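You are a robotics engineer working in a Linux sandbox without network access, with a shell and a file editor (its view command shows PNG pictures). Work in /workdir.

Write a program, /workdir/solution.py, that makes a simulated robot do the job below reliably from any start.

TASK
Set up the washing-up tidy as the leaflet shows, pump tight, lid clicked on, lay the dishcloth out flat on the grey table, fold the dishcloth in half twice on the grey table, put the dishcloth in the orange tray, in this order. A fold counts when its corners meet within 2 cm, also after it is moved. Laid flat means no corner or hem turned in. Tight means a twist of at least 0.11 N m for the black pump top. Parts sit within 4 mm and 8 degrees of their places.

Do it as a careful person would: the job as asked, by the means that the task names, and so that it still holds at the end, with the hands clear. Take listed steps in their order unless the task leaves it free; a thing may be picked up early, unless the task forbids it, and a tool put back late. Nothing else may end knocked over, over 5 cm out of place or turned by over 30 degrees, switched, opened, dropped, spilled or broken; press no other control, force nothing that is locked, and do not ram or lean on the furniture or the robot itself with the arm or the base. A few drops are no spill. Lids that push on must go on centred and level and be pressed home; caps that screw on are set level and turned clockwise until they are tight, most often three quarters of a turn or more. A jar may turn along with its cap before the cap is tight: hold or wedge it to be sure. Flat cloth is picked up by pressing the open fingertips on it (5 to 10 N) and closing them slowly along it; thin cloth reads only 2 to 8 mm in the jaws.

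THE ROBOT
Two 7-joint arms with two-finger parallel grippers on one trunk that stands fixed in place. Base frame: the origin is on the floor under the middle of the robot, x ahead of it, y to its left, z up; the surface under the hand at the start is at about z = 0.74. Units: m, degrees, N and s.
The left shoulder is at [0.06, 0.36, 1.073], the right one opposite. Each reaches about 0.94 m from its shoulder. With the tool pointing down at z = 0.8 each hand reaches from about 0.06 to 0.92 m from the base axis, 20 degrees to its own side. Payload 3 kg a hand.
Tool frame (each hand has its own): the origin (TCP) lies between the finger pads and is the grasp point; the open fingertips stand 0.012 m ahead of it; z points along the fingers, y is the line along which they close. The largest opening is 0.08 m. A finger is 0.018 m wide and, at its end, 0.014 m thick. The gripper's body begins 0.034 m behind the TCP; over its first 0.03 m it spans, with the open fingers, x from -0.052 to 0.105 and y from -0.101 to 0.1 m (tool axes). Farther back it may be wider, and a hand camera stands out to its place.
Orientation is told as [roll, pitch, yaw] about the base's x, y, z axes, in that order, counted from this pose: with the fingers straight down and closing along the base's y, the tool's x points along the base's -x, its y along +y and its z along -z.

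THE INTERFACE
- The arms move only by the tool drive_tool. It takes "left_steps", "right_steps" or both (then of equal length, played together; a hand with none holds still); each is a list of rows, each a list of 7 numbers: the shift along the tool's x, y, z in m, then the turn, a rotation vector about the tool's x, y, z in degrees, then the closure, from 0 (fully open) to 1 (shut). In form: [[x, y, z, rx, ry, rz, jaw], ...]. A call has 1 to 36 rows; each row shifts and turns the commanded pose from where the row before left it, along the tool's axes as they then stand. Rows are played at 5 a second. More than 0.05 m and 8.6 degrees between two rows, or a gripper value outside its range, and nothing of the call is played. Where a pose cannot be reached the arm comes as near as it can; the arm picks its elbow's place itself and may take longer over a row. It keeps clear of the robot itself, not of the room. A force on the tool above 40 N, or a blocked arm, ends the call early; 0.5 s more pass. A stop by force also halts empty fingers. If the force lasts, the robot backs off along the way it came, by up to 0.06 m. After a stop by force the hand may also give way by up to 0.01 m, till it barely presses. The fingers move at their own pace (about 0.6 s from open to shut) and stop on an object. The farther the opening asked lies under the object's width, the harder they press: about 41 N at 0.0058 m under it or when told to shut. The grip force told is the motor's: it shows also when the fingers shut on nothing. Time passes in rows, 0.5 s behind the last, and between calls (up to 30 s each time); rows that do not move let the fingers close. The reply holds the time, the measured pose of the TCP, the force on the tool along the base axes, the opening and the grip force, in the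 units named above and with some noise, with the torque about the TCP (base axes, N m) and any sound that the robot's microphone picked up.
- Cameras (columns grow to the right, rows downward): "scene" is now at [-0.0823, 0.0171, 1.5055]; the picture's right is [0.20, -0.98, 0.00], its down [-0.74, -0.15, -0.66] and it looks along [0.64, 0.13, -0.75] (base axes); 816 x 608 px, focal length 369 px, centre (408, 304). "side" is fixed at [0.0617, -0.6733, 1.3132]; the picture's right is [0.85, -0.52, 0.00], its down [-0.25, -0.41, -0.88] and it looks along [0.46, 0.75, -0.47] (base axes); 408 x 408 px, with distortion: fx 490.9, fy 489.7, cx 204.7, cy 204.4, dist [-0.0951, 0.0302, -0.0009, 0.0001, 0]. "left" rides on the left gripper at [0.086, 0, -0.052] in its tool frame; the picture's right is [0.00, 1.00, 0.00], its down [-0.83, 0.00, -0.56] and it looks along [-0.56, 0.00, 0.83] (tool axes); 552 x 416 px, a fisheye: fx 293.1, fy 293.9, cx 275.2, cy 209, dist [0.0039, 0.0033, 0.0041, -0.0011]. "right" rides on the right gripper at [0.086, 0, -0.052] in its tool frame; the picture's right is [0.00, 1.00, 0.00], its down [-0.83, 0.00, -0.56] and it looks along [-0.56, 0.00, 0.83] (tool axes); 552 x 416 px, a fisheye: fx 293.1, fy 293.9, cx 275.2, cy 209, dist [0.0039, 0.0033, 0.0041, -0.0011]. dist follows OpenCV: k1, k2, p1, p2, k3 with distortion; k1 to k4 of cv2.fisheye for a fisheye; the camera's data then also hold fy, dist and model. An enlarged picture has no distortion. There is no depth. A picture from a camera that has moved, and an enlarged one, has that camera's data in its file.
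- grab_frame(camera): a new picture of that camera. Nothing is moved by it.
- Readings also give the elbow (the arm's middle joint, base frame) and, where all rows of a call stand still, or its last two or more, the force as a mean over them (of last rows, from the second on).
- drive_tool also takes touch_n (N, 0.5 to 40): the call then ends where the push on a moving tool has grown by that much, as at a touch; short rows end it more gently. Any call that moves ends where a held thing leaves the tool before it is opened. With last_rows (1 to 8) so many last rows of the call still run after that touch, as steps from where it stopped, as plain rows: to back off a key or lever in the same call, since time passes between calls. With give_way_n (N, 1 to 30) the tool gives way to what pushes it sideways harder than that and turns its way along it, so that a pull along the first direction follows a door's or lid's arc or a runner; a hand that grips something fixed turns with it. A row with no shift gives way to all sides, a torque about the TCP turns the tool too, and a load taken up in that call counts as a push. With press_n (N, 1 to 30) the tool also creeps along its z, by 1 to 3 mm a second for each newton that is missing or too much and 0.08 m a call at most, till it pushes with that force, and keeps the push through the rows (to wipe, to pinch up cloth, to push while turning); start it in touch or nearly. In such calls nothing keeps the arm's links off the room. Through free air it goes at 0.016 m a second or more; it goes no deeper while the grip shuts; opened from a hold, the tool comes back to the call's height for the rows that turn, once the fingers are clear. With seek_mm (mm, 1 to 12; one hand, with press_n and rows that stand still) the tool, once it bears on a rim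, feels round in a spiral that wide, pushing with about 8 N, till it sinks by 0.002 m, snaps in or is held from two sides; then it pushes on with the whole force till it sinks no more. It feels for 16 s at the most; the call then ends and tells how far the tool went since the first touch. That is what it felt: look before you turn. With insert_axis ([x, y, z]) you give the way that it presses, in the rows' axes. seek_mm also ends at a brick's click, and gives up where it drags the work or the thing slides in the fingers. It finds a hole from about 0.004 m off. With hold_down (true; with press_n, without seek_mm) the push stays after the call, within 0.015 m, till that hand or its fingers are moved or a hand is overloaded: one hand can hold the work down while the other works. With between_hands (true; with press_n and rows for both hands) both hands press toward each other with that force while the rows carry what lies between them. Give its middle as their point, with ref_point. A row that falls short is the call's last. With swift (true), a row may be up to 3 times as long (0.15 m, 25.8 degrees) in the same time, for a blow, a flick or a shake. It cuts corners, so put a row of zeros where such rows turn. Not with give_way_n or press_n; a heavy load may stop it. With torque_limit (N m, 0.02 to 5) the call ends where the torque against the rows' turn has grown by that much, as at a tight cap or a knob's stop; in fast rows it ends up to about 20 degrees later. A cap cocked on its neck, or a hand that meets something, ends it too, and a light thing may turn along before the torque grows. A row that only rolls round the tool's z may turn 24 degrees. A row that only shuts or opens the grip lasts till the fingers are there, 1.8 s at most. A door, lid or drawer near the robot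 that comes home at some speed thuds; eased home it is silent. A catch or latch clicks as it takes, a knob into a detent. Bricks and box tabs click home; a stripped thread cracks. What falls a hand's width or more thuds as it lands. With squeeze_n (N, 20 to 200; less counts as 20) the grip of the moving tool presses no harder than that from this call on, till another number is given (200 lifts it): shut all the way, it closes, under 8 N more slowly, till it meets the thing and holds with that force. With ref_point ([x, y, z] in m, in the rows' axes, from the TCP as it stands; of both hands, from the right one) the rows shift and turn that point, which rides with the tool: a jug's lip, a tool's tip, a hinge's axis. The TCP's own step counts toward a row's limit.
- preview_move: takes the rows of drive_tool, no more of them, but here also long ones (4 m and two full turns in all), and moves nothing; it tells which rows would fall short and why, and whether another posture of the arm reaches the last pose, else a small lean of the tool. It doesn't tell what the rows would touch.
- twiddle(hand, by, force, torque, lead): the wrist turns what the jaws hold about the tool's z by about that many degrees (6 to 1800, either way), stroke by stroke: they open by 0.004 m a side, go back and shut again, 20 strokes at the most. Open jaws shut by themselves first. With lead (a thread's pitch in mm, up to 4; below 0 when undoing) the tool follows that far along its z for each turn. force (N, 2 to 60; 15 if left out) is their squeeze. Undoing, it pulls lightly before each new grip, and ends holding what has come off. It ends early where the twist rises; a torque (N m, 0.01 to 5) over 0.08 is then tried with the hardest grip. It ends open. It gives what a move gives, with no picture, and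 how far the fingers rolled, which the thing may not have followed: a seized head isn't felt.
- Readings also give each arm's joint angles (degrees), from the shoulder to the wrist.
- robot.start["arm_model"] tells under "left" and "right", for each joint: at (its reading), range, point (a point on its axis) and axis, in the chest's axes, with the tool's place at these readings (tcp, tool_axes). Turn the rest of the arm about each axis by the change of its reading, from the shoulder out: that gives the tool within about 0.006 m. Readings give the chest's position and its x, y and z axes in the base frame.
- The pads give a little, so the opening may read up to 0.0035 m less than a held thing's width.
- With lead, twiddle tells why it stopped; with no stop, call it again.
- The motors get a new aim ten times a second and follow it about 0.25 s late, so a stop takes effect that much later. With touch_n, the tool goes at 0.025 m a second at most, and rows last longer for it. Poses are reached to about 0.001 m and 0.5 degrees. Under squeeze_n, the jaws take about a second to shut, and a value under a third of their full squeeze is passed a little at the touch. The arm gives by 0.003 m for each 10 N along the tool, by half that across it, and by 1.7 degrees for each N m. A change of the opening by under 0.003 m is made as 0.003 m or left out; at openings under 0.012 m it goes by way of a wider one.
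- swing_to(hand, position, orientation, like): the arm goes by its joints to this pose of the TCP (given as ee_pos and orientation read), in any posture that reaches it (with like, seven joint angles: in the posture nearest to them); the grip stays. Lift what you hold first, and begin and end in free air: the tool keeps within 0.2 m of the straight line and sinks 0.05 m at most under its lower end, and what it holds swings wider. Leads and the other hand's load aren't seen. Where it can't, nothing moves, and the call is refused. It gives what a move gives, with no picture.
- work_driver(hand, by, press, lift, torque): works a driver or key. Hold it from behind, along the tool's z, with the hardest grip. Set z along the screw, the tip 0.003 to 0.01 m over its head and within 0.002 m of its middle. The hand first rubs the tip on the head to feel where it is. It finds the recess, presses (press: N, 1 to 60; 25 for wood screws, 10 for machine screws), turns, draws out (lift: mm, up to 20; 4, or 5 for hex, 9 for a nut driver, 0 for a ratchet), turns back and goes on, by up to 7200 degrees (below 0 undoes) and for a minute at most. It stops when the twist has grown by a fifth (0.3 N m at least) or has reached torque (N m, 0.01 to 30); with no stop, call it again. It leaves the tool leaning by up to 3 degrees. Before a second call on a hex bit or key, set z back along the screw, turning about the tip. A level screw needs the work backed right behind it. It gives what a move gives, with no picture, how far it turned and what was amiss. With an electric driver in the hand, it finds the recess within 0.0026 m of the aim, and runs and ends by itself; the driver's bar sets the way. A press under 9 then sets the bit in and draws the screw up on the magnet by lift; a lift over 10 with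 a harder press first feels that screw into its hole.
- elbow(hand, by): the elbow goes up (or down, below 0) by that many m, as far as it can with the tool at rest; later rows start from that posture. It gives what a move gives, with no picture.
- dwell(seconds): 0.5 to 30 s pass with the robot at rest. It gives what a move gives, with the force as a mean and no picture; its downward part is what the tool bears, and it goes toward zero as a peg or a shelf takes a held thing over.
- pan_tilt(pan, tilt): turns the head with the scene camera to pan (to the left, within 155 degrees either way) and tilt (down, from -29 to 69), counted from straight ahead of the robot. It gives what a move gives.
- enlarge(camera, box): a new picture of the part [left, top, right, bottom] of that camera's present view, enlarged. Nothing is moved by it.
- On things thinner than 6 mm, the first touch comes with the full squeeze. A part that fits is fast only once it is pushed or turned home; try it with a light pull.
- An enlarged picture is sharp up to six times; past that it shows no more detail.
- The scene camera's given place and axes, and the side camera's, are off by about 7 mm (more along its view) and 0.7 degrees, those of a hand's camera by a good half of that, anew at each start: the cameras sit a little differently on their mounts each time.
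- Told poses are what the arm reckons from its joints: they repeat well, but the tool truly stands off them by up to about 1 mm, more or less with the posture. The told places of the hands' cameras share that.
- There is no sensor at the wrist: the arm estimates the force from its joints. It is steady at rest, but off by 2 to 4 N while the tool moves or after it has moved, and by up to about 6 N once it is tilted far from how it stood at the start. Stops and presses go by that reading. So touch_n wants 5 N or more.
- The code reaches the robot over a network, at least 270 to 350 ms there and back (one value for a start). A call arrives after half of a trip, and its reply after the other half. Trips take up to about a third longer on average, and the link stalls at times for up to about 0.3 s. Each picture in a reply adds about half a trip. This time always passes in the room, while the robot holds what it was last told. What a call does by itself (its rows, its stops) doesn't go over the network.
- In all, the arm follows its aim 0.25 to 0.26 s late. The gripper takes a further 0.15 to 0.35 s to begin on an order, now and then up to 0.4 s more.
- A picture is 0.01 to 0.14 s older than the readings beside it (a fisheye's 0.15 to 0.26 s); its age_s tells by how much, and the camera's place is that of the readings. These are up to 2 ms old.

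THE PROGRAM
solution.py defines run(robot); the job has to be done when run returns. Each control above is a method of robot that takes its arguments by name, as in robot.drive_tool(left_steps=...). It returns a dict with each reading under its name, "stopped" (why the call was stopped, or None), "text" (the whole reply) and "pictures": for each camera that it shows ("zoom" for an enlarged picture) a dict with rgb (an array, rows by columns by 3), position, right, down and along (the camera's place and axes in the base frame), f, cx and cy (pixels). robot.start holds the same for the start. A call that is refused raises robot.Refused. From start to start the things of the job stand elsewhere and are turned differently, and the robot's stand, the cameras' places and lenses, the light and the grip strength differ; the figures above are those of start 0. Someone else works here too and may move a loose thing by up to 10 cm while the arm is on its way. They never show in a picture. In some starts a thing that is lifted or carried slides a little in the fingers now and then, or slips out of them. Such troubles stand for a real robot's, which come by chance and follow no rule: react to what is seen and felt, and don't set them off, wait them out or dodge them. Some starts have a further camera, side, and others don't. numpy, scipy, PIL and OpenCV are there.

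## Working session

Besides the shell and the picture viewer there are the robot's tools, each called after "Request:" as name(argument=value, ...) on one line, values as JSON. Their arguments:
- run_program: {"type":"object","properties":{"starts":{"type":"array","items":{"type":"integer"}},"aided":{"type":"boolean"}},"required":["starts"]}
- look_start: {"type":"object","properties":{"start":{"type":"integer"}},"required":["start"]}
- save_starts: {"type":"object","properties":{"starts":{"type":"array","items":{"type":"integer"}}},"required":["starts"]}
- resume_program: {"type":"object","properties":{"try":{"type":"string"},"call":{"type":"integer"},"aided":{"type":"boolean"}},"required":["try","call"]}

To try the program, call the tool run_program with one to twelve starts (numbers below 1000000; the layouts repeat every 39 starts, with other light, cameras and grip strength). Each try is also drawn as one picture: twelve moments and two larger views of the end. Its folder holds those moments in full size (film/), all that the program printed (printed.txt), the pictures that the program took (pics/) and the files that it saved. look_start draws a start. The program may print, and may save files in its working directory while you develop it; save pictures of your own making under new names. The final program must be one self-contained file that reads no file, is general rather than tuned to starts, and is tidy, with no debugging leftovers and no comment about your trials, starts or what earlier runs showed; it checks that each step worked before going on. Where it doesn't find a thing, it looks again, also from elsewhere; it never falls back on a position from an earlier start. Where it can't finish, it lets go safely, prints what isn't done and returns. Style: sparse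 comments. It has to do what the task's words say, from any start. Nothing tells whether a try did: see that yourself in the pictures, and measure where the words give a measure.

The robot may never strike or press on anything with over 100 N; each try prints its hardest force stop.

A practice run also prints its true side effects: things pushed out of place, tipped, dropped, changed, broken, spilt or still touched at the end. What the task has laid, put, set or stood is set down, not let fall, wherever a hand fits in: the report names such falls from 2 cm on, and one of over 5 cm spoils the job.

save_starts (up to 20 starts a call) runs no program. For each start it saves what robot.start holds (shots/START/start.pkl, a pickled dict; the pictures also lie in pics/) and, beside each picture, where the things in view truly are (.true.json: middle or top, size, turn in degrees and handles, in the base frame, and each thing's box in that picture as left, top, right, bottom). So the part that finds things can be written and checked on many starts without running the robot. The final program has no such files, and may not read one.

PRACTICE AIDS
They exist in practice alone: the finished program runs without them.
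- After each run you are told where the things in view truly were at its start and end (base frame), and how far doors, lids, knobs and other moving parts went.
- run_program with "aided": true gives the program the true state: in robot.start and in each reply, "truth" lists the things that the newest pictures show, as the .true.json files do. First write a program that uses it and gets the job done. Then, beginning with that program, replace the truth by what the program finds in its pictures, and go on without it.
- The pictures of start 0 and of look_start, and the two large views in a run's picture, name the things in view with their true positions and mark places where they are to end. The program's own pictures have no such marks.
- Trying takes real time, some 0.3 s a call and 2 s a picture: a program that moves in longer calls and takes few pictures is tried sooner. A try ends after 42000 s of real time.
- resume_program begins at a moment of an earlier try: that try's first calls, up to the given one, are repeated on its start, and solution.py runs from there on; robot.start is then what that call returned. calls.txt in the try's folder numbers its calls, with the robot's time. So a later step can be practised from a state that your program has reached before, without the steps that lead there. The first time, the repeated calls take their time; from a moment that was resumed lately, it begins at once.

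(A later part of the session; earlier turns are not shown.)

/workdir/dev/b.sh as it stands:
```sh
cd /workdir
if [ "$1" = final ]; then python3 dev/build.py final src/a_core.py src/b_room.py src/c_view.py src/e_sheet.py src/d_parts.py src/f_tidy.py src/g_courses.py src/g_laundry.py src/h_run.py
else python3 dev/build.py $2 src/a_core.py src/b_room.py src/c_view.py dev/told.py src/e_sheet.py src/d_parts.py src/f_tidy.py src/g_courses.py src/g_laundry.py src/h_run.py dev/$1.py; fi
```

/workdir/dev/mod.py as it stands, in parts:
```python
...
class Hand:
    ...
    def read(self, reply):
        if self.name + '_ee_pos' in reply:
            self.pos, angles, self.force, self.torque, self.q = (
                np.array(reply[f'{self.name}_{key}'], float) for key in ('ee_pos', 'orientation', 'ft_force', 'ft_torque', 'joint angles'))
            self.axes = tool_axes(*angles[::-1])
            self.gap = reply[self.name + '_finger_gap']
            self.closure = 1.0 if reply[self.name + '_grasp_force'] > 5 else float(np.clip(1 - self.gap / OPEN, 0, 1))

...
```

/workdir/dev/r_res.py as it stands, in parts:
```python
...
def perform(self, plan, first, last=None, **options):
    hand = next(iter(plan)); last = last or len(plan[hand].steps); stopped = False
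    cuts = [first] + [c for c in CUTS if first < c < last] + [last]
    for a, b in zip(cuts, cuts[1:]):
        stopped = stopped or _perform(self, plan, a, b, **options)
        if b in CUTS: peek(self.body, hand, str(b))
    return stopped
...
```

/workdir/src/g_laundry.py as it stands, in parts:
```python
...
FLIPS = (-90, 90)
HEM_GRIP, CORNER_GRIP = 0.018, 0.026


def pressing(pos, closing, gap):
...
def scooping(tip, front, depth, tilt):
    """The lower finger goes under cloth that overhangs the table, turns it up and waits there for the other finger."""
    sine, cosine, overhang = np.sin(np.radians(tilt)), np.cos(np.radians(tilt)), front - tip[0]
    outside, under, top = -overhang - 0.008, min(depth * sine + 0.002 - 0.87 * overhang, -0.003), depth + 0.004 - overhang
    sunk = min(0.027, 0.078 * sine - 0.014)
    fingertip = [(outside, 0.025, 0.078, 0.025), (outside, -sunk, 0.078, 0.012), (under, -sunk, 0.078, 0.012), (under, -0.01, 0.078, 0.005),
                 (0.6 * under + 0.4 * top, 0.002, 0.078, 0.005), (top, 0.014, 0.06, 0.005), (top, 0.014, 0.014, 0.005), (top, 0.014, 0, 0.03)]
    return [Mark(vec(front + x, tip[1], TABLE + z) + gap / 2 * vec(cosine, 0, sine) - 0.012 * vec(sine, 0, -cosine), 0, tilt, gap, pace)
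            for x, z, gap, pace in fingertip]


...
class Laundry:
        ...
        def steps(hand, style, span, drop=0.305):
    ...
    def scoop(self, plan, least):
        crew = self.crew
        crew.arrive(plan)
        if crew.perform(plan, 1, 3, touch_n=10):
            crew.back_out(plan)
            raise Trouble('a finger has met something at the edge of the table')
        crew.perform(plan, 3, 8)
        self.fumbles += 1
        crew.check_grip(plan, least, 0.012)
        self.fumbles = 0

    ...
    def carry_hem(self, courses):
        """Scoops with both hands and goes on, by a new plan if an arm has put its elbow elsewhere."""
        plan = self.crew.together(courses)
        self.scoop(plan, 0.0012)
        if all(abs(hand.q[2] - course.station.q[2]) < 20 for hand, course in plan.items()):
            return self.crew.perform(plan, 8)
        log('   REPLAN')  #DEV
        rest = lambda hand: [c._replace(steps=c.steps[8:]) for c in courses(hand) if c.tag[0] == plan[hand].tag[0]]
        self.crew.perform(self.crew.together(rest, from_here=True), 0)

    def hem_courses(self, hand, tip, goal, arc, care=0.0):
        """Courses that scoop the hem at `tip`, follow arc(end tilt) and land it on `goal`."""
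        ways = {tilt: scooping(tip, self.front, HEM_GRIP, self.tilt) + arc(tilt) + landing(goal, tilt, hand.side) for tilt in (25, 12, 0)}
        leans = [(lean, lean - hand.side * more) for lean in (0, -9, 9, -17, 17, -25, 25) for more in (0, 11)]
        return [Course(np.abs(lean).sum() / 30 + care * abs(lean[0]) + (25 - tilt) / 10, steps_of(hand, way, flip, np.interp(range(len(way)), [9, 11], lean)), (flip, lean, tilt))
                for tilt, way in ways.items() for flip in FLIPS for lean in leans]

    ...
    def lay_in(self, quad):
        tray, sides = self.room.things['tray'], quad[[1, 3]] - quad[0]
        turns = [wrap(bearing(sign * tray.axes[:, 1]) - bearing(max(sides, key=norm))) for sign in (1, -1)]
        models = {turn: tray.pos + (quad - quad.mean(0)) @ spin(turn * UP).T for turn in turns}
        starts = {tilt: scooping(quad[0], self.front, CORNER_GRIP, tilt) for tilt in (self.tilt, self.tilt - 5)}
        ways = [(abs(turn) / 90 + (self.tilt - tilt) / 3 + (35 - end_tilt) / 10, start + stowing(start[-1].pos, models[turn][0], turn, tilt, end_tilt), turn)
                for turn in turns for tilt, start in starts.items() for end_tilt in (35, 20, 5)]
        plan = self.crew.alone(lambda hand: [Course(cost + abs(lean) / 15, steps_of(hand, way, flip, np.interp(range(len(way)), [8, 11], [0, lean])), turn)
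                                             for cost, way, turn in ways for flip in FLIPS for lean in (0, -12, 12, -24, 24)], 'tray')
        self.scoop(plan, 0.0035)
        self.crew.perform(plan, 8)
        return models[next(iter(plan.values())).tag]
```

```bash
cd /workdir; python3 - <<'E'
def sub(f, a, b):
    s=open(f).read(); assert s.count(a)==1,(f,a,s.count(a)); open(f,'w').write(s.replace(a,b))
f='src/g_laundry.py'
sub(f,"HEM_GRIP, CORNER_GRIP = 0.018, 0.026\n","HEM_GRIP, CORNER_GRIP = 0.018, 0.026\nSCOOPED = 9  # steps in a scoop\n")
sub(f,'''    fingertip = [(outside, 0.025, 0.078, 0.025), (outside, -sunk, 0.078, 0.012), (under, -sunk, 0.078, 0.012), (under, -0.01, 0.078, 0.005),
                 (0.6 * under + 0.4 * top, 0.002, 0.078, 0.005), (top, 0.014, 0.06, 0.005), (top, 0.014, 0.014, 0.005), (top, 0.014, 0, 0.03)]
''','''    fingertip = [(outside, 0.025, 0.078, 0.025), (outside, -0.4 * sunk, 0.078, 0.012), (outside + 0.6 * sunk * sine, -sunk, 0.078, 0.006),
                 (under, -sunk, 0.078, 0.012), (under, -0.01, 0.078, 0.005), (0.6 * under + 0.4 * top, 0.002, 0.078, 0.005),
                 (top, 0.014, 0.06, 0.005), (top, 0.014, 0.014, 0.005), (top, 0.014, 0, 0.03)]
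''')
sub(f,"if crew.perform(plan, 1, 3, touch_n=10):","if crew.perform(plan, 1, 2, touch_n=10) or crew.perform(plan, 2, 4, touch_n=10):")
sub(f,"crew.perform(plan, 3, 8)","crew.perform(plan, 4, SCOOPED)")
sub(f,"return self.crew.perform(plan, 8)","return self.crew.perform(plan, SCOOPED)")
sub(f,"c._replace(steps=c.steps[8:])","c._replace(steps=c.steps[SCOOPED:])")
sub(f,"np.interp(range(len(way)), [9, 11], lean)","np.interp(range(len(way)), [10, 12], lean)")
sub(f,"np.interp(range(len(way)), [8, 11], [0, lean])","np.interp(range(len(way)), [9, 12], [0, lean])")
sub(f,"        self.crew.perform(plan, 8)\n","        self.crew.perform(plan, SCOOPED)\n")
E
cat dev/p8.py; for n in 1056 1059; do awk '/^STOW/{f=1} f' runs/035_start$n/log.txt | grep "offer\|SLIDE\|SEEN tray" | head -5 | cut -c1-130; done
```

```text
from p6 import *
mod.trace=lambda *a:None
mod.log=lambda *a: print(' '.join(map(str,a)).replace('np.float64',''))
for off in (-0.0047,-0.002,0.004):
    n=15; f=F3(n); body=Body(f); room=layout(n); eyes=E(body,room); job=L(body,room,eyes); hook(job)
    room.front=job.front=0.290
    job.home=eyes.find_tray(); print(job.home.pos,job.lane)
    c=vec(job.front-0.027+off,0.008,TABLE); a,b=heading(-38)*.169,heading(52)*.139
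    quad=np.array([c,c+a,c+a+b,c+b]); eyes.q=quad
    job.offer=lambda q,*a: q
    job.move_tray=lambda *a: None
    try: job.stow(quad)
    except Trouble as e: print('!!!',e)
   offer off [285.7] y -49 true - seen [[-3.0, -1.0, 3.0]]
SLIDE [ 0.476 -0.027] [0.372 0.107] 131
   offer off [0.] y -9 true - seen [[15.0, 17.0, 11.0]]
   SEEN tray fit 1.05 at [ 0.837  -0.2428  0.74  ] yaw 89 err [-2.  -1.8] true yaw -90 tilt 0 foot 0.740
   SEEN tray fit 1.28 at [ 0.5047 -0.1744  0.74  ] yaw 100 err [-0.3 -1.4] true yaw -80 tilt 0 foot 0.740
   offer off [283.] y -103 true - seen [[-4.0, -2.0, 7.0]]
SLIDE [ 0.526 -0.026] [0.425 0.169] 129
   offer off [282.5] y -102 true - seen [[-4.0, -3.0, 7.0]]
SLIDE [ 0.526 -0.026] [0.425 0.17 ] 129
   offer off [282.9] y -102 true - seen [[-4.0, -3.0, 7.0]]
```

```bash
cd /workdir; sed -i '/start_no() % 2 and layers == 2/d' src/g_laundry.py; sh dev/b.sh r_mix mod; sh dev/b.sh r_mix; cd dev; cat p5.py | tail -22; timeout 300 python3 p8.py 2>&1 | tail -4
```

```text
    return room
def rect(front,y,length,width,yaw=0):
    return vec(front+.027+length/2,y,TABLE)+np.array([(-1,1,0),(-1,-1,0),(1,-1,0),(1,1,0)])*(length/2,width/2,0)@spin(yaw*UP).T
if __name__=='__main__':
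  mod.trace=lambda *a:None
  out=[]
  mod.log=lambda *a: out.append(' '.join(map(str,a)).replace('   PLAN ','').replace('np.float64','').replace(', ',',')) if 'PLAN' in str(a[0]) and ('both' in a[0] or float(a[0].split()[-1])>4) else None
  for n in map(int,sys.argv[1:]):
   for length,width in (CLOTH[::-1],CLOTH):
    f=F3(n); body=Body(f); room=assembled(n); eyes=E(body,room); job=L(body,room,eyes); t0=time.process_time(); out.clear()
    try:
        job.home=eyes.find_tray()
        job.move_tray(upright((min(job.front+0.55,0.94),room.wall-0.789,TABLE),90))
        eyes.q=rect(room.front,job.lane,length,width,3); job.centre=job.middle
        out.append('T'); job.turn_over(job.look()); quad=eyes.q=rect(room.front,job.lane,length,width)
        out.append('M'); job.smooth(job.look().quad(),(2,1),(3,0))
        if length<.3:
            out.append("W"); job.swivel(job.look().quad()); raise Trouble("end")
        for step in (job.fold,job.fold,job.stow):
            out.append(step.__name__[0].upper()); eyes.q=step(quad); quad=np.roll(job.check_shape(eyes.q),1,0)
    except Trouble as e: out.append('!!! %s'%e)
    print(n,'%.2f %.2f'%(room.front,room.wall),length,'t %.0f cpu %.0f'%(f.t,time.process_time()-t0),' | '.join(out),flush=True)
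[ 0.559 -0.179  0.74 ] -0.025
STOW
   PLAN right 3.3 -142.0
   HELD [0.004]
```

```bash
cd /workdir/dev; timeout 550 python3 p5.py 1 8 12 2>&1 | cut -c1-420
```

```text
1 0.29 0.55 0.33 t 305 cpu 10 T | both 10.9 (-90,(9,-2),0) (90,(-9,2),12) apart 0.019 | M | F | both 6.6 (-90,(0,-11),25) (90,(0,0),25) apart 0.032 | F | both 6.2 (-90,(0,-11),12) (90,(0,11),25) apart 0.015 | S
1 0.29 0.55 0.275 t 138 cpu 4 T | both 7.8 (-90,(17,6),25) (90,(-9,2),25) apart 0.026 | M | W | both 4.4 -120 30 apart 0.078 | !!! end
8 0.24 0.60 0.33 t 315 cpu 9 T | both 11.7 (-90,(9,-2),0) (90,(-9,2),12) apart 0.033 | M | F | both 8.6 (-90,(0,-11),25) (90,(0,0),25) apart 0.017 | F | both 8.7 (-90,(0,-11),0) (90,(0,11),25) apart 0.016 | S
8 0.24 0.60 0.275 t 139 cpu 4 T | both 9.4 (-90,(9,-2),25) (90,(-17,-6),25) apart 0.037 | M | W | both 6.8 60 -30 apart 0.015 | !!! end
12 0.44 0.55 0.33 t 289 cpu 10 T | both 15.0 (-90,(0,-11),0) (-90,(25,36),0) apart 0.092 | M | F | both 5.7 (-90,(0,-11),12) (90,(0,0),12) apart 0.074 | F | both 3.5 (-90,(0,-11),25) (90,(0,11),25) apart 0.016 | S
12 0.44 0.55 0.275 t 142 cpu 4 T | both 5.1 (-90,(9,-2),12) (90,(-9,2),12) apart 0.071 | M | W | both 1.2 -90 0 apart 0.048 | !!! end
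```

Request:
run_program(starts=[157,158,159,161,162,164,166,167,168,171,173,174], aided=true)

```text
start 157: the program ran to its end; ended at 944 s after 402 calls; force stops 0; side effects: none; picture: runs/038_start157/film.png
truly, at the start (base frame, m): tidy base middle [0.639, 0.334, 0.751], turned -78.0 degrees; brown soap bottle middle [0.508, 0.442, 0.789], turned -70.0 degrees; brush dish middle [0.359, 0.332, 0.754], turned -24.0 degrees; steel tin middle [0.583, 0.498, 0.777], turned -160.0 degrees; round pot brush middle [0.335, 0.472, 0.772], turned 103.0 degrees; black pump top middle [0.469, 0.185, 0.754], turned 125.0 degrees; wooden tin lid middle [0.37, 0.124, 0.748], turned 59.0 degrees; dishcloth middle [0.548, 0.036, 0.758], its own corners [[0.511, 0.053, 0.741], [0.495, -0.03, 0.761], [0.538, -0.049, 0.741], [0.661, 0.138, 0.741]], 30% lying open; grey table top [0.648, 0.09, 0.74], turned -90.0 degrees; tray top [0.573, -0.156, 0.744], turned -101.0 degrees; pump block middle [0.507, 0.358, 0.768], turned -121.0 degrees; orange tray middle [0.573, -0.156, 0.751], turned -101.0 degrees
truly, at the end (base frame, m): tidy base middle [0.639, 0.334, 0.751], turned -78.0 degrees; brown soap bottle middle [0.624, 0.402, 0.795], turned 76.0 degrees; brush dish middle [0.639, 0.333, 0.76], turned -123.0 degrees; steel tin middle [0.655, 0.267, 0.783], turned -158.0 degrees; round pot brush middle [0.639, 0.335, 0.782], turned -76.0 degrees; black pump top middle [0.616, 0.4, 0.827], turned -76.0 degrees; wooden tin lid middle [0.655, 0.267, 0.823], turned 121.0 degrees; dishcloth middle [0.564, -0.145, 0.748], its own corners [[0.492, -0.069, 0.751], [0.497, -0.061, 0.745], [0.498, -0.065, 0.749], [0.499, -0.065, 0.751]], 27%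 lying open; grey table top [0.648, 0.09, 0.74], turned -90.0 degrees; tray top [0.571, -0.153, 0.744], turned -101.0 degrees; pump block middle [0.507, 0.358, 0.768], turned -121.0 degrees; drip stand insert middle [0.774, -0.635, 0.937], turned -90.0 degrees; drip stand middle [0.779, -0.635, 0.926], turned -90.0 degrees
The tidy is set up and the folded dishcloth is in the tray.
corners apart 11 mm, open 0.27

start 158: the program ran to its end; ended at 998 s after 432 calls; force stops 0; side effects: none; picture: runs/038_start158/film.png
truly, at the start (base frame, m): tidy base middle [0.664, 0.339, 0.751], turned -96.0 degrees; brown soap bottle middle [0.444, 0.458, 0.789], turned 160.0 degrees; brush dish middle [0.369, 0.359, 0.754], turned -142.0 degrees; steel tin middle [0.556, 0.473, 0.777], turned -24.0 degrees; round pot brush middle [0.386, 0.166, 0.772], turned -106.0 degrees; black pump top middle [0.487, 0.263, 0.754], turned -42.0 degrees; wooden tin lid middle [0.338, 0.253, 0.748], turned -122.0 degrees; dishcloth middle [0.565, 0.037, 0.757], its own corners [[0.536, 0.033, 0.741], [0.512, -0.031, 0.762], [0.579, -0.066, 0.741], [0.676, 0.149, 0.741]], 35% lying open; grey table top [0.648, 0.09, 0.74], turned -90.0 degrees; tray top [0.625, -0.177, 0.744], turned -104.0 degrees; pump block middle [0.536, 0.373, 0.768], turned -77.0 degrees; orange tray middle [0.625, -0.177, 0.751], turned -104.0 degrees; tidy leaflet middle [0.871, 0.286, 0.873], turned -86.0 degrees
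truly, at the end (base frame, m): tidy base middle [0.663, 0.339, 0.751], turned -96.0 degrees; brown soap bottle middle [0.671, 0.409, 0.795], turned -70.0 degrees; brush dish middle [0.662, 0.339, 0.76], turned 98.0 degrees; steel tin middle [0.654, 0.268, 0.783], turned -33.0 degrees; round pot brush middle [0.663, 0.34, 0.782], turned -66.0 degrees; black pump top middle [0.662, 0.411, 0.827], turned -99.0 degrees; wooden tin lid middle [0.654, 0.268, 0.823], turned -42.0 degrees; dishcloth middle [0.617, -0.167, 0.748], its own corners [[0.549, -0.091, 0.751], [0.55, -0.082, 0.745], [0.554, -0.087, 0.747], [0.56, -0.084, 0.749]], 27% lying open; grey table top [0.648, 0.09, 0.74], turned -90.0 degrees; tray top [0.623, -0.177, 0.744], turned -104.0 degrees; pump block middle [0.536, 0.373, 0.768], turned -77.0 degrees; drip stand insert middle [0.774, -0.635, 0.937], turned -90.0 degrees; drip stand middle [0.779, -0.635, 0.926], turned -90.0 degrees
The tidy is set up and the folded dishcloth is in the tray.
corners apart 13 mm, open 0.27

start 159: the program ran to its end; ended at 916 s after 390 calls; force stops 0; side effects: none; picture: runs/038_start159/film.png
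truly, at the start (base frame, m): tidy base middle [0.598, 0.44, 0.751], turned -4.0 degrees; brown soap bottle middle [0.401, 0.389, 0.789], turned -25.0 degrees; brush dish middle [0.36, 0.129, 0.754], turned 49.0 degrees; steel tin middle [0.612, 0.201, 0.777], turned -81.0 degrees; round pot brush middle [0.424, 0.495, 0.772], turned -159.0 degrees; black pump top middle [0.602, 0.292, 0.754], turned -131.0 degrees; wooden tin lid middle [0.448, 0.202, 0.748], turned 20.0 degrees; dishcloth middle [0.54, 0.022, 0.759], its own corners [[0.514, 0.025, 0.741], [0.48, -0.049, 0.75], [0.543, -0.064, 0.743], [0.619, 0.145, 0.741]], 29% lying open; grey table top [0.648, 0.09, 0.74], turned -90.0 degrees; tray top [0.506, -0.174, 0.744], turned -80.0 degrees; pump block middle [0.511, 0.35, 0.768], turned -91.0 degrees; orange tray middle [0.506, -0.174, 0.751], turned -80.0 degrees; tidy leaflet middle [0.84, 0.24, 0.873], turned -90.0 degrees
truly, at the end (base frame, m): tidy base middle [0.598, 0.44, 0.751], turned -4.0 degrees; brown soap bottle middle [0.528, 0.444, 0.795], turned -39.0 degrees; brush dish middle [0.599, 0.44, 0.76], turned -31.0 degrees; steel tin middle [0.669, 0.434, 0.783], turned -32.0 degrees; round pot brush middle [0.6, 0.439, 0.782], turned -39.0 degrees; black pump top middle [0.528, 0.436, 0.827], turned -4.0 degrees; wooden tin lid middle [0.669, 0.434, 0.823], turned -19.0 degrees; dishcloth middle [0.496, -0.165, 0.748], its own corners [[0.403, -0.121, 0.752], [0.403, -0.119, 0.745], [0.404, -0.118, 0.749], [0.404, -0.116, 0.751]], 26% lying open; grey table top [0.648, 0.09, 0.74], turned -90.0 degrees; tray top [0.505, -0.174, 0.744], turned -80.0 degrees; pump block middle [0.511, 0.35, 0.768], turned -91.0 degrees; drip stand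 insert middle [0.774, -0.635, 0.937], turned -90.0 degrees; drip stand middle [0.779, -0.635, 0.926], turned -90.0 degrees
The tidy is set up and the folded dishcloth is in the tray.
corners apart 7 mm, open 0.26

start 161: the program ran to its end; ended at 1307 s after 583 calls; force stops 0; side effects: none; picture: runs/038_start161/film.png
truly, at the start (base frame, m): tidy base middle [0.697, 0.333, 0.751], turned 71.0 degrees; brown soap bottle middle [0.64, 0.515, 0.789], turned -145.0 degrees; brush dish middle [0.395, 0.522, 0.754], turned 77.0 degrees; steel tin middle [0.413, 0.235, 0.777], turned -12.0 degrees; round pot brush middle [0.429, 0.337, 0.772], turned 83.0 degrees; black pump top middle [0.511, 0.507, 0.754], turned 51.0 degrees; wooden tin lid middle [0.572, 0.243, 0.748], turned 114.0 degrees; dishcloth middle [0.655, 0.064, 0.758], its own corners [[0.624, 0.071, 0.741], [0.581, 0.01, 0.746], [0.639, -0.007, 0.75], [0.664, 0.117, 0.759]], 25% lying open; grey table top [0.698, 0.14, 0.74], turned -90.0 degrees; tray top [0.642, -0.128, 0.744], turned -72.0 degrees; pump block middle [0.552, 0.363, 0.768], turned -121.0 degrees; orange tray middle [0.642, -0.128, 0.751], turned -72.0 degrees
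truly, at the end (base frame, m): tidy base middle [0.697, 0.333, 0.751], turned 71.0 degrees; brown soap bottle middle [0.675, 0.265, 0.795], turned 1.0 degrees; brush dish middle [0.696, 0.332, 0.76], turned 157.0 degrees; steel tin middle [0.721, 0.399, 0.783], turned -1.0 degrees; round pot brush middle [0.694, 0.333, 0.782], turned 93.0 degrees; black pump top middle [0.683, 0.262, 0.827], turned 69.0 degrees; wooden tin lid middle [0.721, 0.399, 0.823], turned 126.0 degrees; dishcloth middle [0.636, -0.123, 0.748], its own corners [[0.54, -0.077, 0.75], [0.54, -0.082, 0.748], [0.542, -0.082, 0.745], [0.542, -0.087, 0.751]], 27% lying open; grey table top [0.698, 0.14, 0.74], turned -90.0 degrees; tray top [0.644, -0.128, 0.744], turned -72.0 degrees; pump block middle [0.552, 0.363, 0.768], turned -121.0 degrees
The tidy is set up and the folded dishcloth is in the tray.
corners apart 10 mm, open 0.27

start 162: the program ran to its end; ended at 999 s after 427 calls; force stops 0; side effects: none; picture: runs/038_start162/film.png
truly, at the start (base frame, m): tidy base middle [0.712, 0.293, 0.751], turned 89.0 degrees; brown soap bottle middle [0.718, 0.522, 0.789], turned 74.0 degrees; brush dish middle [0.611, 0.445, 0.754], turned 25.0 degrees; steel tin middle [0.447, 0.201, 0.777], turned -145.0 degrees; round pot brush middle [0.613, 0.196, 0.772], turned -21.0 degrees; black pump top middle [0.418, 0.46, 0.754], turned 96.0 degrees; wooden tin lid middle [0.605, 0.279, 0.748], turned -152.0 degrees; dishcloth middle [0.592, 0.031, 0.759], its own corners [[0.576, 0.046, 0.741], [0.542, -0.019, 0.768], [0.567, -0.038, 0.808], [0.712, 0.112, 0.745]], 21% lying open; grey table top [0.698, 0.09, 0.74], turned -90.0 degrees; tray top [0.551,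 -0.172, 0.744], turned -82.0 degrees; orange tray middle [0.551, -0.172, 0.751], turned -82.0 degrees; pump block middle [0.527, 0.359, 0.768], turned -111.0 degrees
truly, at the end (base frame, m): tidy base middle [0.712, 0.293, 0.751], turned 89.0 degrees; brown soap bottle middle [0.711, 0.224, 0.795], turned -157.0 degrees; brush dish middle [0.712, 0.292, 0.76], turned -155.0 degrees; steel tin middle [0.715, 0.364, 0.783], turned -165.0 degrees; round pot brush middle [0.711, 0.291, 0.782], turned -1.0 degrees; black pump top middle [0.72, 0.224, 0.827], turned 89.0 degrees; wooden tin lid middle [0.715, 0.364, 0.823], turned -112.0 degrees; dishcloth middle [0.542, -0.164, 0.748], its own corners [[0.451, -0.117, 0.755], [0.453, -0.111, 0.748], [0.452, -0.114, 0.748], [0.453, -0.114, 0.75]], 26% lying open; grey table top [0.698, 0.09, 0.74], turned -90.0 degrees; tray top [0.551, -0.172, 0.744], turned -82.0 degrees; pump block middle [0.527, 0.359, 0.768], turned -111.0 degrees
The tidy is set up and the folded dishcloth is in the tray.
corners apart 9 mm, open 0.26

start 164: the program ran to its end; ended at 1709 s after 732 calls; force stops 9, the hardest at 66 N; side effects: none; picture: runs/038_start164/film.png
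truly, at the start (base frame, m): tidy base middle [0.582, 0.363, 0.751], turned -89.0 degrees; brown soap bottle middle [0.399, 0.317, 0.789], turned -4.0 degrees; brush dish middle [0.425, 0.515, 0.754], turned 67.0 degrees; steel tin middle [0.49, 0.336, 0.777], turned -170.0 degrees; round pot brush middle [0.52, 0.562, 0.772], turned -44.0 degrees; black pump top middle [0.376, 0.184, 0.754], turned -11.0 degrees; wooden tin lid middle [0.335, 0.511, 0.748], turned -103.0 degrees; dishcloth middle [0.504, 0.096, 0.755], its own corners [[0.478, 0.106, 0.741], [0.466, -0.003, 0.741], [0.48, 0.009, 0.744], [0.603, 0.208, 0.741]], 27% lying open; grey table top [0.598, 0.14, 0.74], turned -90.0 degrees; tray top [0.434, -0.174, 0.744], turned -92.0 degrees; pump block middle [0.481, 0.427, 0.768], turned -70.0 degrees; orange tray middle [0.434, -0.174, 0.751], turned -92.0 degrees
truly, at the end (base frame, m): tidy base middle [0.582, 0.363, 0.751], turned -89.0 degrees; brown soap bottle middle [0.582, 0.433, 0.795], turned 65.0 degrees; brush dish middle [0.58, 0.361, 0.76], turned -122.0 degrees; steel tin middle [0.584, 0.294, 0.783], turned -159.0 degrees; round pot brush middle [0.58, 0.361, 0.782], turned -75.0 degrees; black pump top middle [0.573, 0.433, 0.827], turned -86.0 degrees; wooden tin lid middle [0.584, 0.294, 0.823], turned -161.0 degrees; dishcloth middle [0.429, -0.168, 0.748], its own corners [[0.355, -0.102, 0.745], [0.345, -0.106, 0.758], [0.349, -0.102, 0.75], [0.354, -0.1, 0.749]], 26% lying open; grey table top [0.598, 0.14, 0.74], turned -90.0 degrees; tray top [0.435, -0.175, 0.744], turned -92.0 degrees; pump block middle [0.481, 0.427, 0.768], turned -70.0 degrees; drip stand insert middle [0.724, -0.585, 0.937], turned -90.0 degrees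; drip stand middle [0.729, -0.585, 0.926], turned -90.0 degrees
The tidy is set up and the folded dishcloth is in the tray.
corners apart 17 mm, open 0.26

start 166: the program ran to its end; ended at 1252 s after 537 calls; force stops 0; side effects: none; picture: runs/038_start166/film.png
truly, at the start (base frame, m): tidy base middle [0.68, 0.413, 0.751], turned -90.0 degrees; brown soap bottle middle [0.567, 0.46, 0.789], turned 0.0 degrees; brush dish middle [0.511, 0.246, 0.754], turned -95.0 degrees; steel tin middle [0.5, 0.352, 0.777], turned -94.0 degrees; round pot brush middle [0.474, 0.457, 0.772], turned -112.0 degrees; black pump top middle [0.57, 0.336, 0.791], turned -66.0 degrees; wooden tin lid middle [0.333, 0.266, 0.748], turned -1.0 degrees; dishcloth middle [0.57, 0.122, 0.756], its own corners [[0.524, 0.119, 0.741], [0.516, 0.036, 0.773], [0.576, 0.04, 0.741], [0.58, 0.194, 0.751]], 30% lying open; grey table top [0.648, 0.14, 0.74], turned -90.0 degrees; tray top [0.569, -0.138, 0.744], turned -90.0 degrees; orange tray middle [0.569, -0.138, 0.751], turned -90.0 degrees; pump block middle [0.578, 0.339, 0.768], turned -66.0 degrees
truly, at the end (base frame, m): tidy base middle [0.68, 0.413, 0.751], turned -89.0 degrees; brown soap bottle middle [0.68, 0.482, 0.795], turned -162.0 degrees; brush dish middle [0.68, 0.412, 0.76], turned 45.0 degrees; steel tin middle [0.681, 0.342, 0.783], turned -63.0 degrees; round pot brush middle [0.681, 0.412, 0.782], turned -142.0 degrees; black pump top middle [0.671, 0.483, 0.827], turned -92.0 degrees; wooden tin lid middle [0.681, 0.342, 0.823], turned 70.0 degrees; dishcloth middle [0.564, -0.129, 0.748], its own corners [[0.477, -0.073, 0.749], [0.481, -0.065, 0.745], [0.481, -0.067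, 0.747], [0.485, -0.063, 0.752]], 27% lying open; grey table top [0.648, 0.14, 0.74], turned -90.0 degrees; tray top [0.57, -0.139, 0.744], turned -90.0 degrees; pump block middle [0.578, 0.339, 0.768], turned -66.0 degrees; drip stand insert middle [0.774, -0.585, 0.937], turned -90.0 degrees; drip stand middle [0.779, -0.585, 0.926], turned -90.0 degrees
The tidy is set up and the folded dishcloth is in the tray.
corners apart 13 mm, open 0.27

start 167: the program ran to its end; ended at 1004 s after 443 calls; force stops 0; side effects: none; picture: runs/038_start167/film.png
truly, at the start (base frame, m): tidy base middle [0.609, 0.369, 0.751], turned -91.0 degrees; brown soap bottle middle [0.507, 0.394, 0.789], turned -85.0 degrees; brush dish middle [0.416, 0.358, 0.754], turned -128.0 degrees; steel tin middle [0.421, 0.494, 0.777], turned 167.0 degrees; round pot brush middle [0.406, 0.275, 0.772], turned -96.0 degrees; black pump top middle [0.715, 0.353, 0.754], turned -38.0 degrees; wooden tin lid middle [0.334, 0.202, 0.748], turned -119.0 degrees; dishcloth middle [0.558, 0.041, 0.758], its own corners [[0.535, 0.049, 0.741], [0.5, 0.018, 0.761], [0.539, -0.049, 0.741], [0.661, 0.136, 0.741]], 29% lying open; grey table top [0.648, 0.09, 0.74], turned -90.0 degrees; tray top [0.512, -0.226, 0.744], turned -94.0 degrees; orange tray middle [0.512, -0.226, 0.751], turned -94.0 degrees; pump block middle [0.523, 0.269, 0.768], turned -87.0 degrees; tidy leaflet middle [0.871, 0.299, 0.873], turned -90.0 degrees
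truly, at the end (base frame, m): tidy base middle [0.609, 0.368, 0.751], turned -91.0 degrees; brown soap bottle middle [0.61, 0.438, 0.795], turned 60.0 degrees; brush dish middle [0.609, 0.367, 0.76], turned 72.0 degrees; steel tin middle [0.608, 0.298, 0.783], turned 136.0 degrees; round pot brush middle [0.609, 0.367, 0.782], turned -165.0 degrees; black pump top middle [0.602, 0.438, 0.827], turned -93.0 degrees; wooden tin lid middle [0.608, 0.298, 0.823], turned -50.0 degrees; dishcloth middle [0.503, -0.213, 0.748], its own corners [[0.421, -0.149, 0.751], [0.427, -0.145, 0.745], [0.429, -0.145, 0.751], [0.424, -0.144, 0.753]], 27% lying open; grey table top [0.648, 0.09, 0.74], turned -90.0 degrees; tray top [0.509, -0.224, 0.744], turned -94.0 degrees; pump block middle [0.523, 0.269, 0.768], turned -87.0 degrees; drip stand insert middle [0.774, -0.635, 0.937], turned -90.0 degrees; drip stand middle [0.779, -0.635, 0.926], turned -90.0 degrees
The tidy is set up and the folded dishcloth is in the tray.
corners apart 9 mm, open 0.27

start 168: the program ran to its end; ended at 2203 s after 900 calls; force stops 0; side effects: none; picture: runs/038_start168/film.png
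truly, at the start (base frame, m): tidy base middle [0.853, 0.324, 0.751], turned -102.0 degrees; brown soap bottle middle [0.731, 0.196, 0.789], turned -6.0 degrees; brush dish middle [0.604, 0.437, 0.754], turned -142.0 degrees; steel tin middle [0.695, 0.278, 0.777], turned 84.0 degrees; round pot brush middle [0.512, 0.339, 0.772], turned 118.0 degrees; black pump top middle [0.479, 0.454, 0.754], turned 133.0 degrees; wooden tin lid middle [0.7, 0.418, 0.748], turned 18.0 degrees; dishcloth middle [0.739, 0.025, 0.761], its own corners [[0.711, 0.038, 0.741], [0.708, -0.05, 0.765], [0.737, -0.059, 0.76], [0.767, 0.116, 0.745]], 20% lying open; grey table top [0.798, 0.09, 0.74], turned -90.0 degrees; tray top [0.66, -0.208, 0.744], turned -94.0 degrees; pump block middle [0.561, 0.242, 0.768], turned -108.0 degrees; orange tray middle [0.66, -0.208, 0.751], turned -94.0 degrees
truly, at the end (base frame, m): tidy base middle [0.853, 0.324, 0.751], turned -102.0 degrees; brown soap bottle middle [0.867, 0.392, 0.795], turned -170.0 degrees; brush dish middle [0.855, 0.324, 0.76], turned 158.0 degrees; steel tin middle [0.84, 0.256, 0.783], turned 34.0 degrees; round pot brush middle [0.856, 0.324, 0.782], turned 9.0 degrees; black pump top middle [0.859, 0.393, 0.827], turned -99.0 degrees; wooden tin lid middle [0.84, 0.256, 0.823], turned -2.0 degrees; dishcloth middle [0.621, -0.041, 0.742], its own corners [[0.783, 0.096, 0.754], [0.784, -0.172, 0.748], [0.458, -0.186, 0.746], [0.455, 0.083, 0.741]], 98% lying open; grey table top [0.798, 0.09, 0.74], turned -90.0 degrees; tray top [0.94, -0.241, 0.744], turned -90.0 degrees; pump block middle [0.561, 0.242, 0.768], turned -108.0 degrees
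cap
corners apart 430 mm, open 0.98

start 171: the program ran to its end; ended at 548 s after 202 calls; force stops 0; side effects: none; picture: runs/038_start171/film.png
truly, at the start (base frame, m): tidy base middle [0.658, 0.422, 0.751], turned 93.0 degrees; brown soap bottle middle [0.677, 0.209, 0.789], turned 122.0 degrees; brush dish middle [0.359, 0.453, 0.754], turned -62.0 degrees; steel tin middle [0.353, 0.243, 0.777], turned -118.0 degrees; round pot brush middle [0.458, 0.33, 0.772], turned 173.0 degrees; black pump top middle [0.531, 0.362, 0.791], turned -72.0 degrees; wooden tin lid middle [0.568, 0.229, 0.748], turned -129.0 degrees; dishcloth middle [0.588, -0.006, 0.758], its own corners [[0.544, 0.007, 0.741], [0.516, -0.059, 0.758], [0.601, -0.106, 0.745], [0.689, 0.097, 0.741]], 32% lying open; grey table top [0.648, 0.09, 0.74], turned -90.0 degrees; tray top [0.559, -0.179, 0.744], turned -90.0 degrees; pump block middle [0.54, 0.365, 0.768], turned -72.0 degrees; orange tray middle [0.559, -0.179, 0.751], turned -90.0 degrees
truly, at the end (base frame, m): tidy base middle [0.658, 0.422, 0.751], turned 93.0 degrees; brown soap bottle middle [0.66, 0.351, 0.795], turned -32.0 degrees; brush dish middle [0.359, 0.453, 0.754], turned -62.0 degrees; steel tin middle [0.353, 0.243, 0.777], turned -118.0 degrees; round pot brush middle [0.458, 0.33, 0.772], turned 173.0 degrees; black pump top middle [0.577, 0.417, 0.761], turned -130.0 degrees; wooden tin lid middle [0.568, 0.229, 0.748], turned -129.0 degrees; dishcloth middle [0.588, -0.006, 0.758], its own corners [[0.544, 0.007, 0.741], [0.516, -0.059, 0.758], [0.601, -0.106, 0.745], [0.689, 0.097, 0.741]], 32% lying open; grey table top [0.648, 0.09, 0.74], turned -90.0 degrees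; tray top [0.559, -0.179, 0.744], turned -90.0 degrees; pump block middle [0.539, 0.364, 0.768], turned -72.0 degrees; drip stand insert middle [0.774, -0.635, 0.937], turned -90.0 degrees; drip stand middle [0.779, -0.635, 0.926], turned -90.0 degrees
Not done: setting up the tidy; laying out, folding and stowing the dishcloth (the pump cannot be reached).
corners apart 234 mm, open 0.32

start 173: the program ran to its end; ended at 974 s after 429 calls; force stops 0; side effects: none; picture: runs/038_start173/film.png
truly, at the start (base frame, m): tidy base middle [0.679, 0.396, 0.751], turned 104.0 degrees; brown soap bottle middle [0.528, 0.462, 0.789], turned -7.0 degrees; brush dish middle [0.318, 0.277, 0.754], turned -31.0 degrees; steel tin middle [0.395, 0.103, 0.777], turned -40.0 degrees; round pot brush middle [0.444, 0.362, 0.772], turned 146.0 degrees; black pump top middle [0.482, 0.205, 0.754], turned 92.0 degrees; wooden tin lid middle [0.649, 0.223, 0.748], turned -105.0 degrees; dishcloth middle [0.573, 0.032, 0.757], its own corners [[0.546, 0.046, 0.741], [0.51, -0.003, 0.765], [0.583, -0.063, 0.742], [0.655, 0.14, 0.744]], 30% lying open; grey table top [0.648, 0.09, 0.74], turned -90.0 degrees; tray top [0.549, -0.167, 0.744], turned -94.0 degrees; pump block middle [0.557, 0.357, 0.768], turned -89.0 degrees; orange tray middle [0.549, -0.167, 0.751], turned -94.0 degrees; tidy leaflet middle [0.878, 0.274, 0.873], turned -93.0 degrees
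truly, at the end (base frame, m): tidy base middle [0.679, 0.396, 0.751], turned 104.0 degrees; brown soap bottle middle [0.697, 0.327, 0.795], turned 114.0 degrees; brush dish middle [0.678, 0.394, 0.76], turned 121.0 degrees; steel tin middle [0.662, 0.464, 0.783], turned -30.0 degrees; round pot brush middle [0.678, 0.393, 0.782], turned -103.0 degrees; black pump top middle [0.705, 0.329, 0.827], turned 103.0 degrees; wooden tin lid middle [0.662, 0.464, 0.823], turned -65.0 degrees; dishcloth middle [0.54, -0.16, 0.748], its own corners [[0.459, -0.096, 0.75], [0.465, -0.085, 0.745], [0.467, -0.086, 0.748], [0.463, -0.091, 0.749]], 27% lying open; grey table top [0.648, 0.09, 0.74], turned -90.0 degrees; tray top [0.549, -0.167, 0.744], turned -94.0 degrees; pump block middle [0.557, 0.357, 0.768], turned -89.0 degrees; drip stand insert middle [0.774, -0.635, 0.937], turned -90.0 degrees; drip stand middle [0.779, -0.635, 0.926], turned -90.0 degrees
The tidy is set up and the folded dishcloth is in the tray.
corners apart 13 mm, open 0.27

start 174: the program ran to its end; ended at 69 s after 22 calls; force stops 0; side effects: none; picture: runs/038_start174/film.png
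truly, at the start (base frame, m): tidy base middle [0.644, 0.295, 0.751], turned -93.0 degrees; brown soap bottle middle [0.55, 0.374, 0.789], turned 73.0 degrees; brush dish middle [0.344, 0.443, 0.754], turned 64.0 degrees; steel tin middle [0.348, 0.322, 0.777], turned 176.0 degrees; round pot brush middle [0.581, 0.468, 0.772], turned 139.0 degrees; black pump top middle [0.424, 0.352, 0.754], turned 179.0 degrees; wooden tin lid middle [0.343, 0.181, 0.748], turned 26.0 degrees; dishcloth middle [0.566, 0.095, 0.758], its own corners [[0.522, 0.107, 0.741], [0.508, 0.018, 0.763], [0.565, 0.011, 0.741], [0.654, 0.205, 0.775]], 32% lying open; grey table top [0.648, 0.09, 0.74], turned -90.0 degrees; tray top [0.586, -0.171, 0.744], turned -80.0 degrees; pump block middle [0.532, 0.258, 0.768], turned -97.0 degrees; orange tray middle [0.586, -0.171, 0.751], turned -80.0 degrees; tidy leaflet middle [0.858, 0.299, 0.873], turned -92.0 degrees
truly, at the end (base frame, m): tidy base middle [0.644, 0.295, 0.751], turned -93.0 degrees; brown soap bottle middle [0.55, 0.374, 0.789], turned 73.0 degrees; brush dish middle [0.344, 0.443, 0.754], turned 64.0 degrees; steel tin middle [0.348, 0.322, 0.777], turned 176.0 degrees; round pot brush middle [0.581, 0.468, 0.772], turned 139.0 degrees; black pump top middle [0.424, 0.352, 0.754], turned 179.0 degrees; wooden tin lid middle [0.343, 0.181, 0.748], turned 26.0 degrees; dishcloth middle [0.566, 0.095, 0.758], its own corners [[0.522, 0.107, 0.741], [0.508, 0.018, 0.763], [0.565, 0.011, 0.741], [0.654, 0.205, 0.775]], 32% lying open; grey table top [0.648, 0.09, 0.74], turned -90.0 degrees; tray top [0.586, -0.171, 0.744], turned -80.0 degrees; pump block middle [0.532, 0.258, 0.768], turned -97.0 degrees; drip stand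 insert middle [0.774, -0.635, 0.937], turned -90.0 degrees; drip stand middle [0.779, -0.635, 0.926], turned -90.0 degrees
Not done: setting up the tidy; laying out, folding and stowing the dishcloth (cannot find the brush).
corners apart 238 mm, open 0.32
```

```bash
cd /workdir; grep -v "^  #" runs/038_start174/log.txt | cut -c1-140 | grep -i "brush\|mount\|edges"; echo; grep -v "^  #" runs/038_start171/log.txt | grep -v "SEEN \(base\|bottle\|dish\|tin\|lid\|block\|brush\|tray\)\|guesses" | cut -c1-170 | head -40; echo; grep "STOP" runs/038_start164/log.txt | grep -v "STOP:.*touch" | cut -c1-260
```

```text
edges 0.2915 0.5475
   SEEN brush fit 0.46 at [0.3555 0.1889 0.74  ] yaw 0 err [-225.5 -279.1] true yaw 139 tilt 0 foot 0.740
mount [ 0.4122 -1.2999 -4.9424 -0.0643 -0.0061 -0.052 ] rms 1.61 trusted 21.0
   SEEN brush fit 0.49 at [0.3543 0.1883 0.74  ] yaw 0 err [-226.7 -279.7] true yaw 139 tilt 0 foot 0.740
   SEEN brush fit 0.63 at [0.3525 0.1785 0.74  ] yaw 0 err [-228.5 -289.5] true yaw 139 tilt 0 foot 0.740
   SEEN brush fit 0.45 at [0.3537 0.1883 0.74  ] yaw 0 err [-227.3 -279.7] true yaw 139 tilt 0 foot 0.740
FAILED cannot find the brush

edges 0.2805 0.5500
   SEEN pump fit 1.07 at [0.5394 0.3603 0.746 ] yaw 175 err [-0.1 -0.9] true yaw -72 tilt 0 foot 0.746
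mount [-4.9721  5.1043  2.5186  0.3641 -0.3919 -0.1768] rms 2.63 trusted 21.0
   SEEN pump fit 1.79 at [0.5393 0.3648 0.746 ] yaw -162 err [0.2 0.2] true yaw -72 tilt 0 foot 0.746
edges 0.2905 0.5475
CLOTH 1 share 0.33 open 0.32 top 59 (544    7  1) (516  -59 18) (601 -106  5) (689   97  1) | 74 98 221 171 max 234 
PLAN bottle 2.1 0.0 0.069 room 0.0037 0.0548
PLAN bottle 1.4 0.0 0.074 room 0.0087 0.0570
   gap 0.0488
TROUBLE the bottle has slipped
   SEEN pump fit 1.79 at [0.5389 0.3649 0.746 ] yaw -162 err [-0.2  0.3] true yaw -72 tilt 0 foot 0.746
   gap 0.0484
PLAN relay 0.05
PLAN set down [0.3474 0.0796 0.7689] 1.6
   short by 0.0000
   SEEN pump fit 1.82 at [0.539  0.3649 0.746 ] yaw -162 err [-0.1  0.3] true yaw -72 tilt 0 foot 0.746
PLAN bottle 3.4 -45.0 0.069 room 0.0034 0.0254
PLAN bottle 2.8 -45.0 0.074 room 0.0073 0.0304
   gap 0.0491
PLAN set down [0.3805 0.0975 0.814 ] 0.7
   short by -0.0008
   SEEN pump fit 1.80 at [0.5392 0.3651 0.746 ] yaw -161 err [0.1 0.4] true yaw -72 tilt 0 foot 0.746
PLAN bottle 2.2 0.0 0.069 room 0.0037 0.0571
PLAN bottle 1.3 0.0 0.074 room 0.0087 0.0589
   gap 0.048
   short by 0.0045
PLAN pump 1.8 0.0 0.066 room 0.0042 0.0407
   SEEN pump fit 1.21 at [0.5388 0.3634 0.746 ] yaw -165 moved [-0.4 -1.7] err [-0.4 -0.8] true yaw -72 tilt 0 foot 0.746
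   gap 0.0331
   short by 0.0064
TROUBLE the pump does not go into its place
   short by 0.0493
   SEEN pump fit 1.58 at [0.5373 0.4401 0.757 ] yaw -41 err [-0.5 -0.3] true yaw -130 tilt 90 foot 0.734
TROUBLE the pump cannot be reached
   SEEN pump fit 1.59 at [0.5374 0.4399 0.757 ] yaw -41 err [-0.4 -0.5] true yaw -130 tilt 90 foot 0.734
TROUBLE the pump cannot be reached
   SEEN pump fit 1.59 at [0.5375 0.4402 0.757 ] yaw -41 err [-0.3 -0.3] true yaw -130 tilt 90 foot 0.734
TROUBLE the pump cannot be reached
   SEEN pump fit 1.58 at [0.5373 0.4399 0.757 ] yaw -40 err [-0.4 -0.3] true yaw -130 tilt 90 foot 0.734
TROUBLE the pump cannot be reached

  #348 t736.8 drive[6]  L[0.4867,0.0888,0.7544] o[-0.1,0.0,149.9] F[-2.0,1.1,0.7] T[-0.07,-0.39,0.05] g0.0300 R[0.3028,-0.122,0.7538] o[0.0,0.1,-89.9] F[0.5,2.8,1.8] T[-0.51,0.22,0.03] g0.0300 STOP:row 6 (right hand): the force on the tool passed its limit at 
  #377 t808.2 drive[2]  L[0.4879,0.0889,0.7542] o[0.1,0.0,150.1] F[-0.4,1.0,0.7] T[0.12,-0.1,0.06] g0.0300 R[0.3025,-0.1223,0.7538] o[0.0,0.0,-60.1] F[0.8,3.5,1.6] T[-0.34,0.32,-0.03] g0.0301 STOP:row 1 (right hand): the force on the tool passed its limit at 4
  #408 t884.0 drive[2]  L[0.4881,0.0883,0.7543] o[0.2,-0.1,150.1] F[-2.4,-0.3,2.6] T[0.04,-0.33,0.15] g0.0300 R[0.3023,-0.1228,0.7539] o[0.0,0.0,-59.9] F[1.5,1.7,0.5] T[-0.19,0.31,0.05] g0.0300 STOP:row 2 (right hand): the force on the tool passed its limit at
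  #439 t958.3 drive[2]  L[0.4883,0.088,0.7545] o[0.0,-0.1,150.1] F[-1.4,-0.3,0.3] T[0.09,-0.19,0.02] g0.0300 R[0.3031,-0.1224,0.7538] o[-0.1,0.0,-59.9] F[0.7,1.8,2.1] T[-0.39,0.18,0.06] g0.0300 STOP:row 1 (right hand): the force on the tool passed its limit at
  #469 t1031.1 drive[6]  L[0.4878,0.0886,0.7544] o[0.1,0.0,150.0] F[0.1,-1.2,0.8] T[0.39,-0.14,0.04] g0.0300 R[0.303,-0.1225,0.754] o[-0.1,-0.1,-60.0] F[1.7,2.5,0.7] T[-0.38,0.38,-0.1] g0.0300 STOP:row 6 (right hand): the force on the tool passed its limit at 
  #499 t1103.1 drive[6]  L[0.4878,0.0883,0.7545] o[-0.1,0.0,149.9] F[-1.0,-0.8,1.2] T[0.26,-0.08,0.11] g0.0300 R[0.3032,-0.1225,0.7544] o[-0.1,0.0,-60.0] F[1.1,1.6,1.8] T[-0.16,0.12,-0.13] g0.0300 STOP:row 6 (right hand): the force on the tool passed its limit
  #531 t1179.3 drive[33]  L[0.4869,0.0912,0.7545] o[-0.1,0.2,151.7] F[-1.5,-0.4,1.1] T[0.1,-0.19,0.02] g0.0300 R[0.3087,-0.1236,0.7536] o[-0.2,0.1,-58.6] F[1.4,1.5,2.9] T[-0.28,0.29,0.05] g0.0300 STOP:row 2 (right hand): the force on the tool passed its limit 
  #560 t1251.0 drive[6]  L[0.4888,0.0917,0.7546] o[0.0,-0.2,150.0] F[-0.4,-2.3,0.3] T[0.28,0.03,-0.15] g0.0300 R[0.3101,-0.1234,0.7541] o[0.0,0.1,-60.0] F[0.5,2.9,0.9] T[-0.22,0.18,0.06] g0.0300 STOP:row 6 (right hand): the force on the tool passed its limit a
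  #589 t1323.7 drive[2]  L[0.4892,0.0916,0.7545] o[0.0,0.3,150.2] F[-0.7,-0.5,2.1] T[0.16,0.01,-0.15] g0.0300 R[0.3092,-0.1236,0.7545] o[0.0,0.0,-60.0] F[0.0,2.2,0.6] T[-0.27,-0.05,-0.01] g0.0300 STOP:row 2 (right hand): the force on the tool passed its limit 
```

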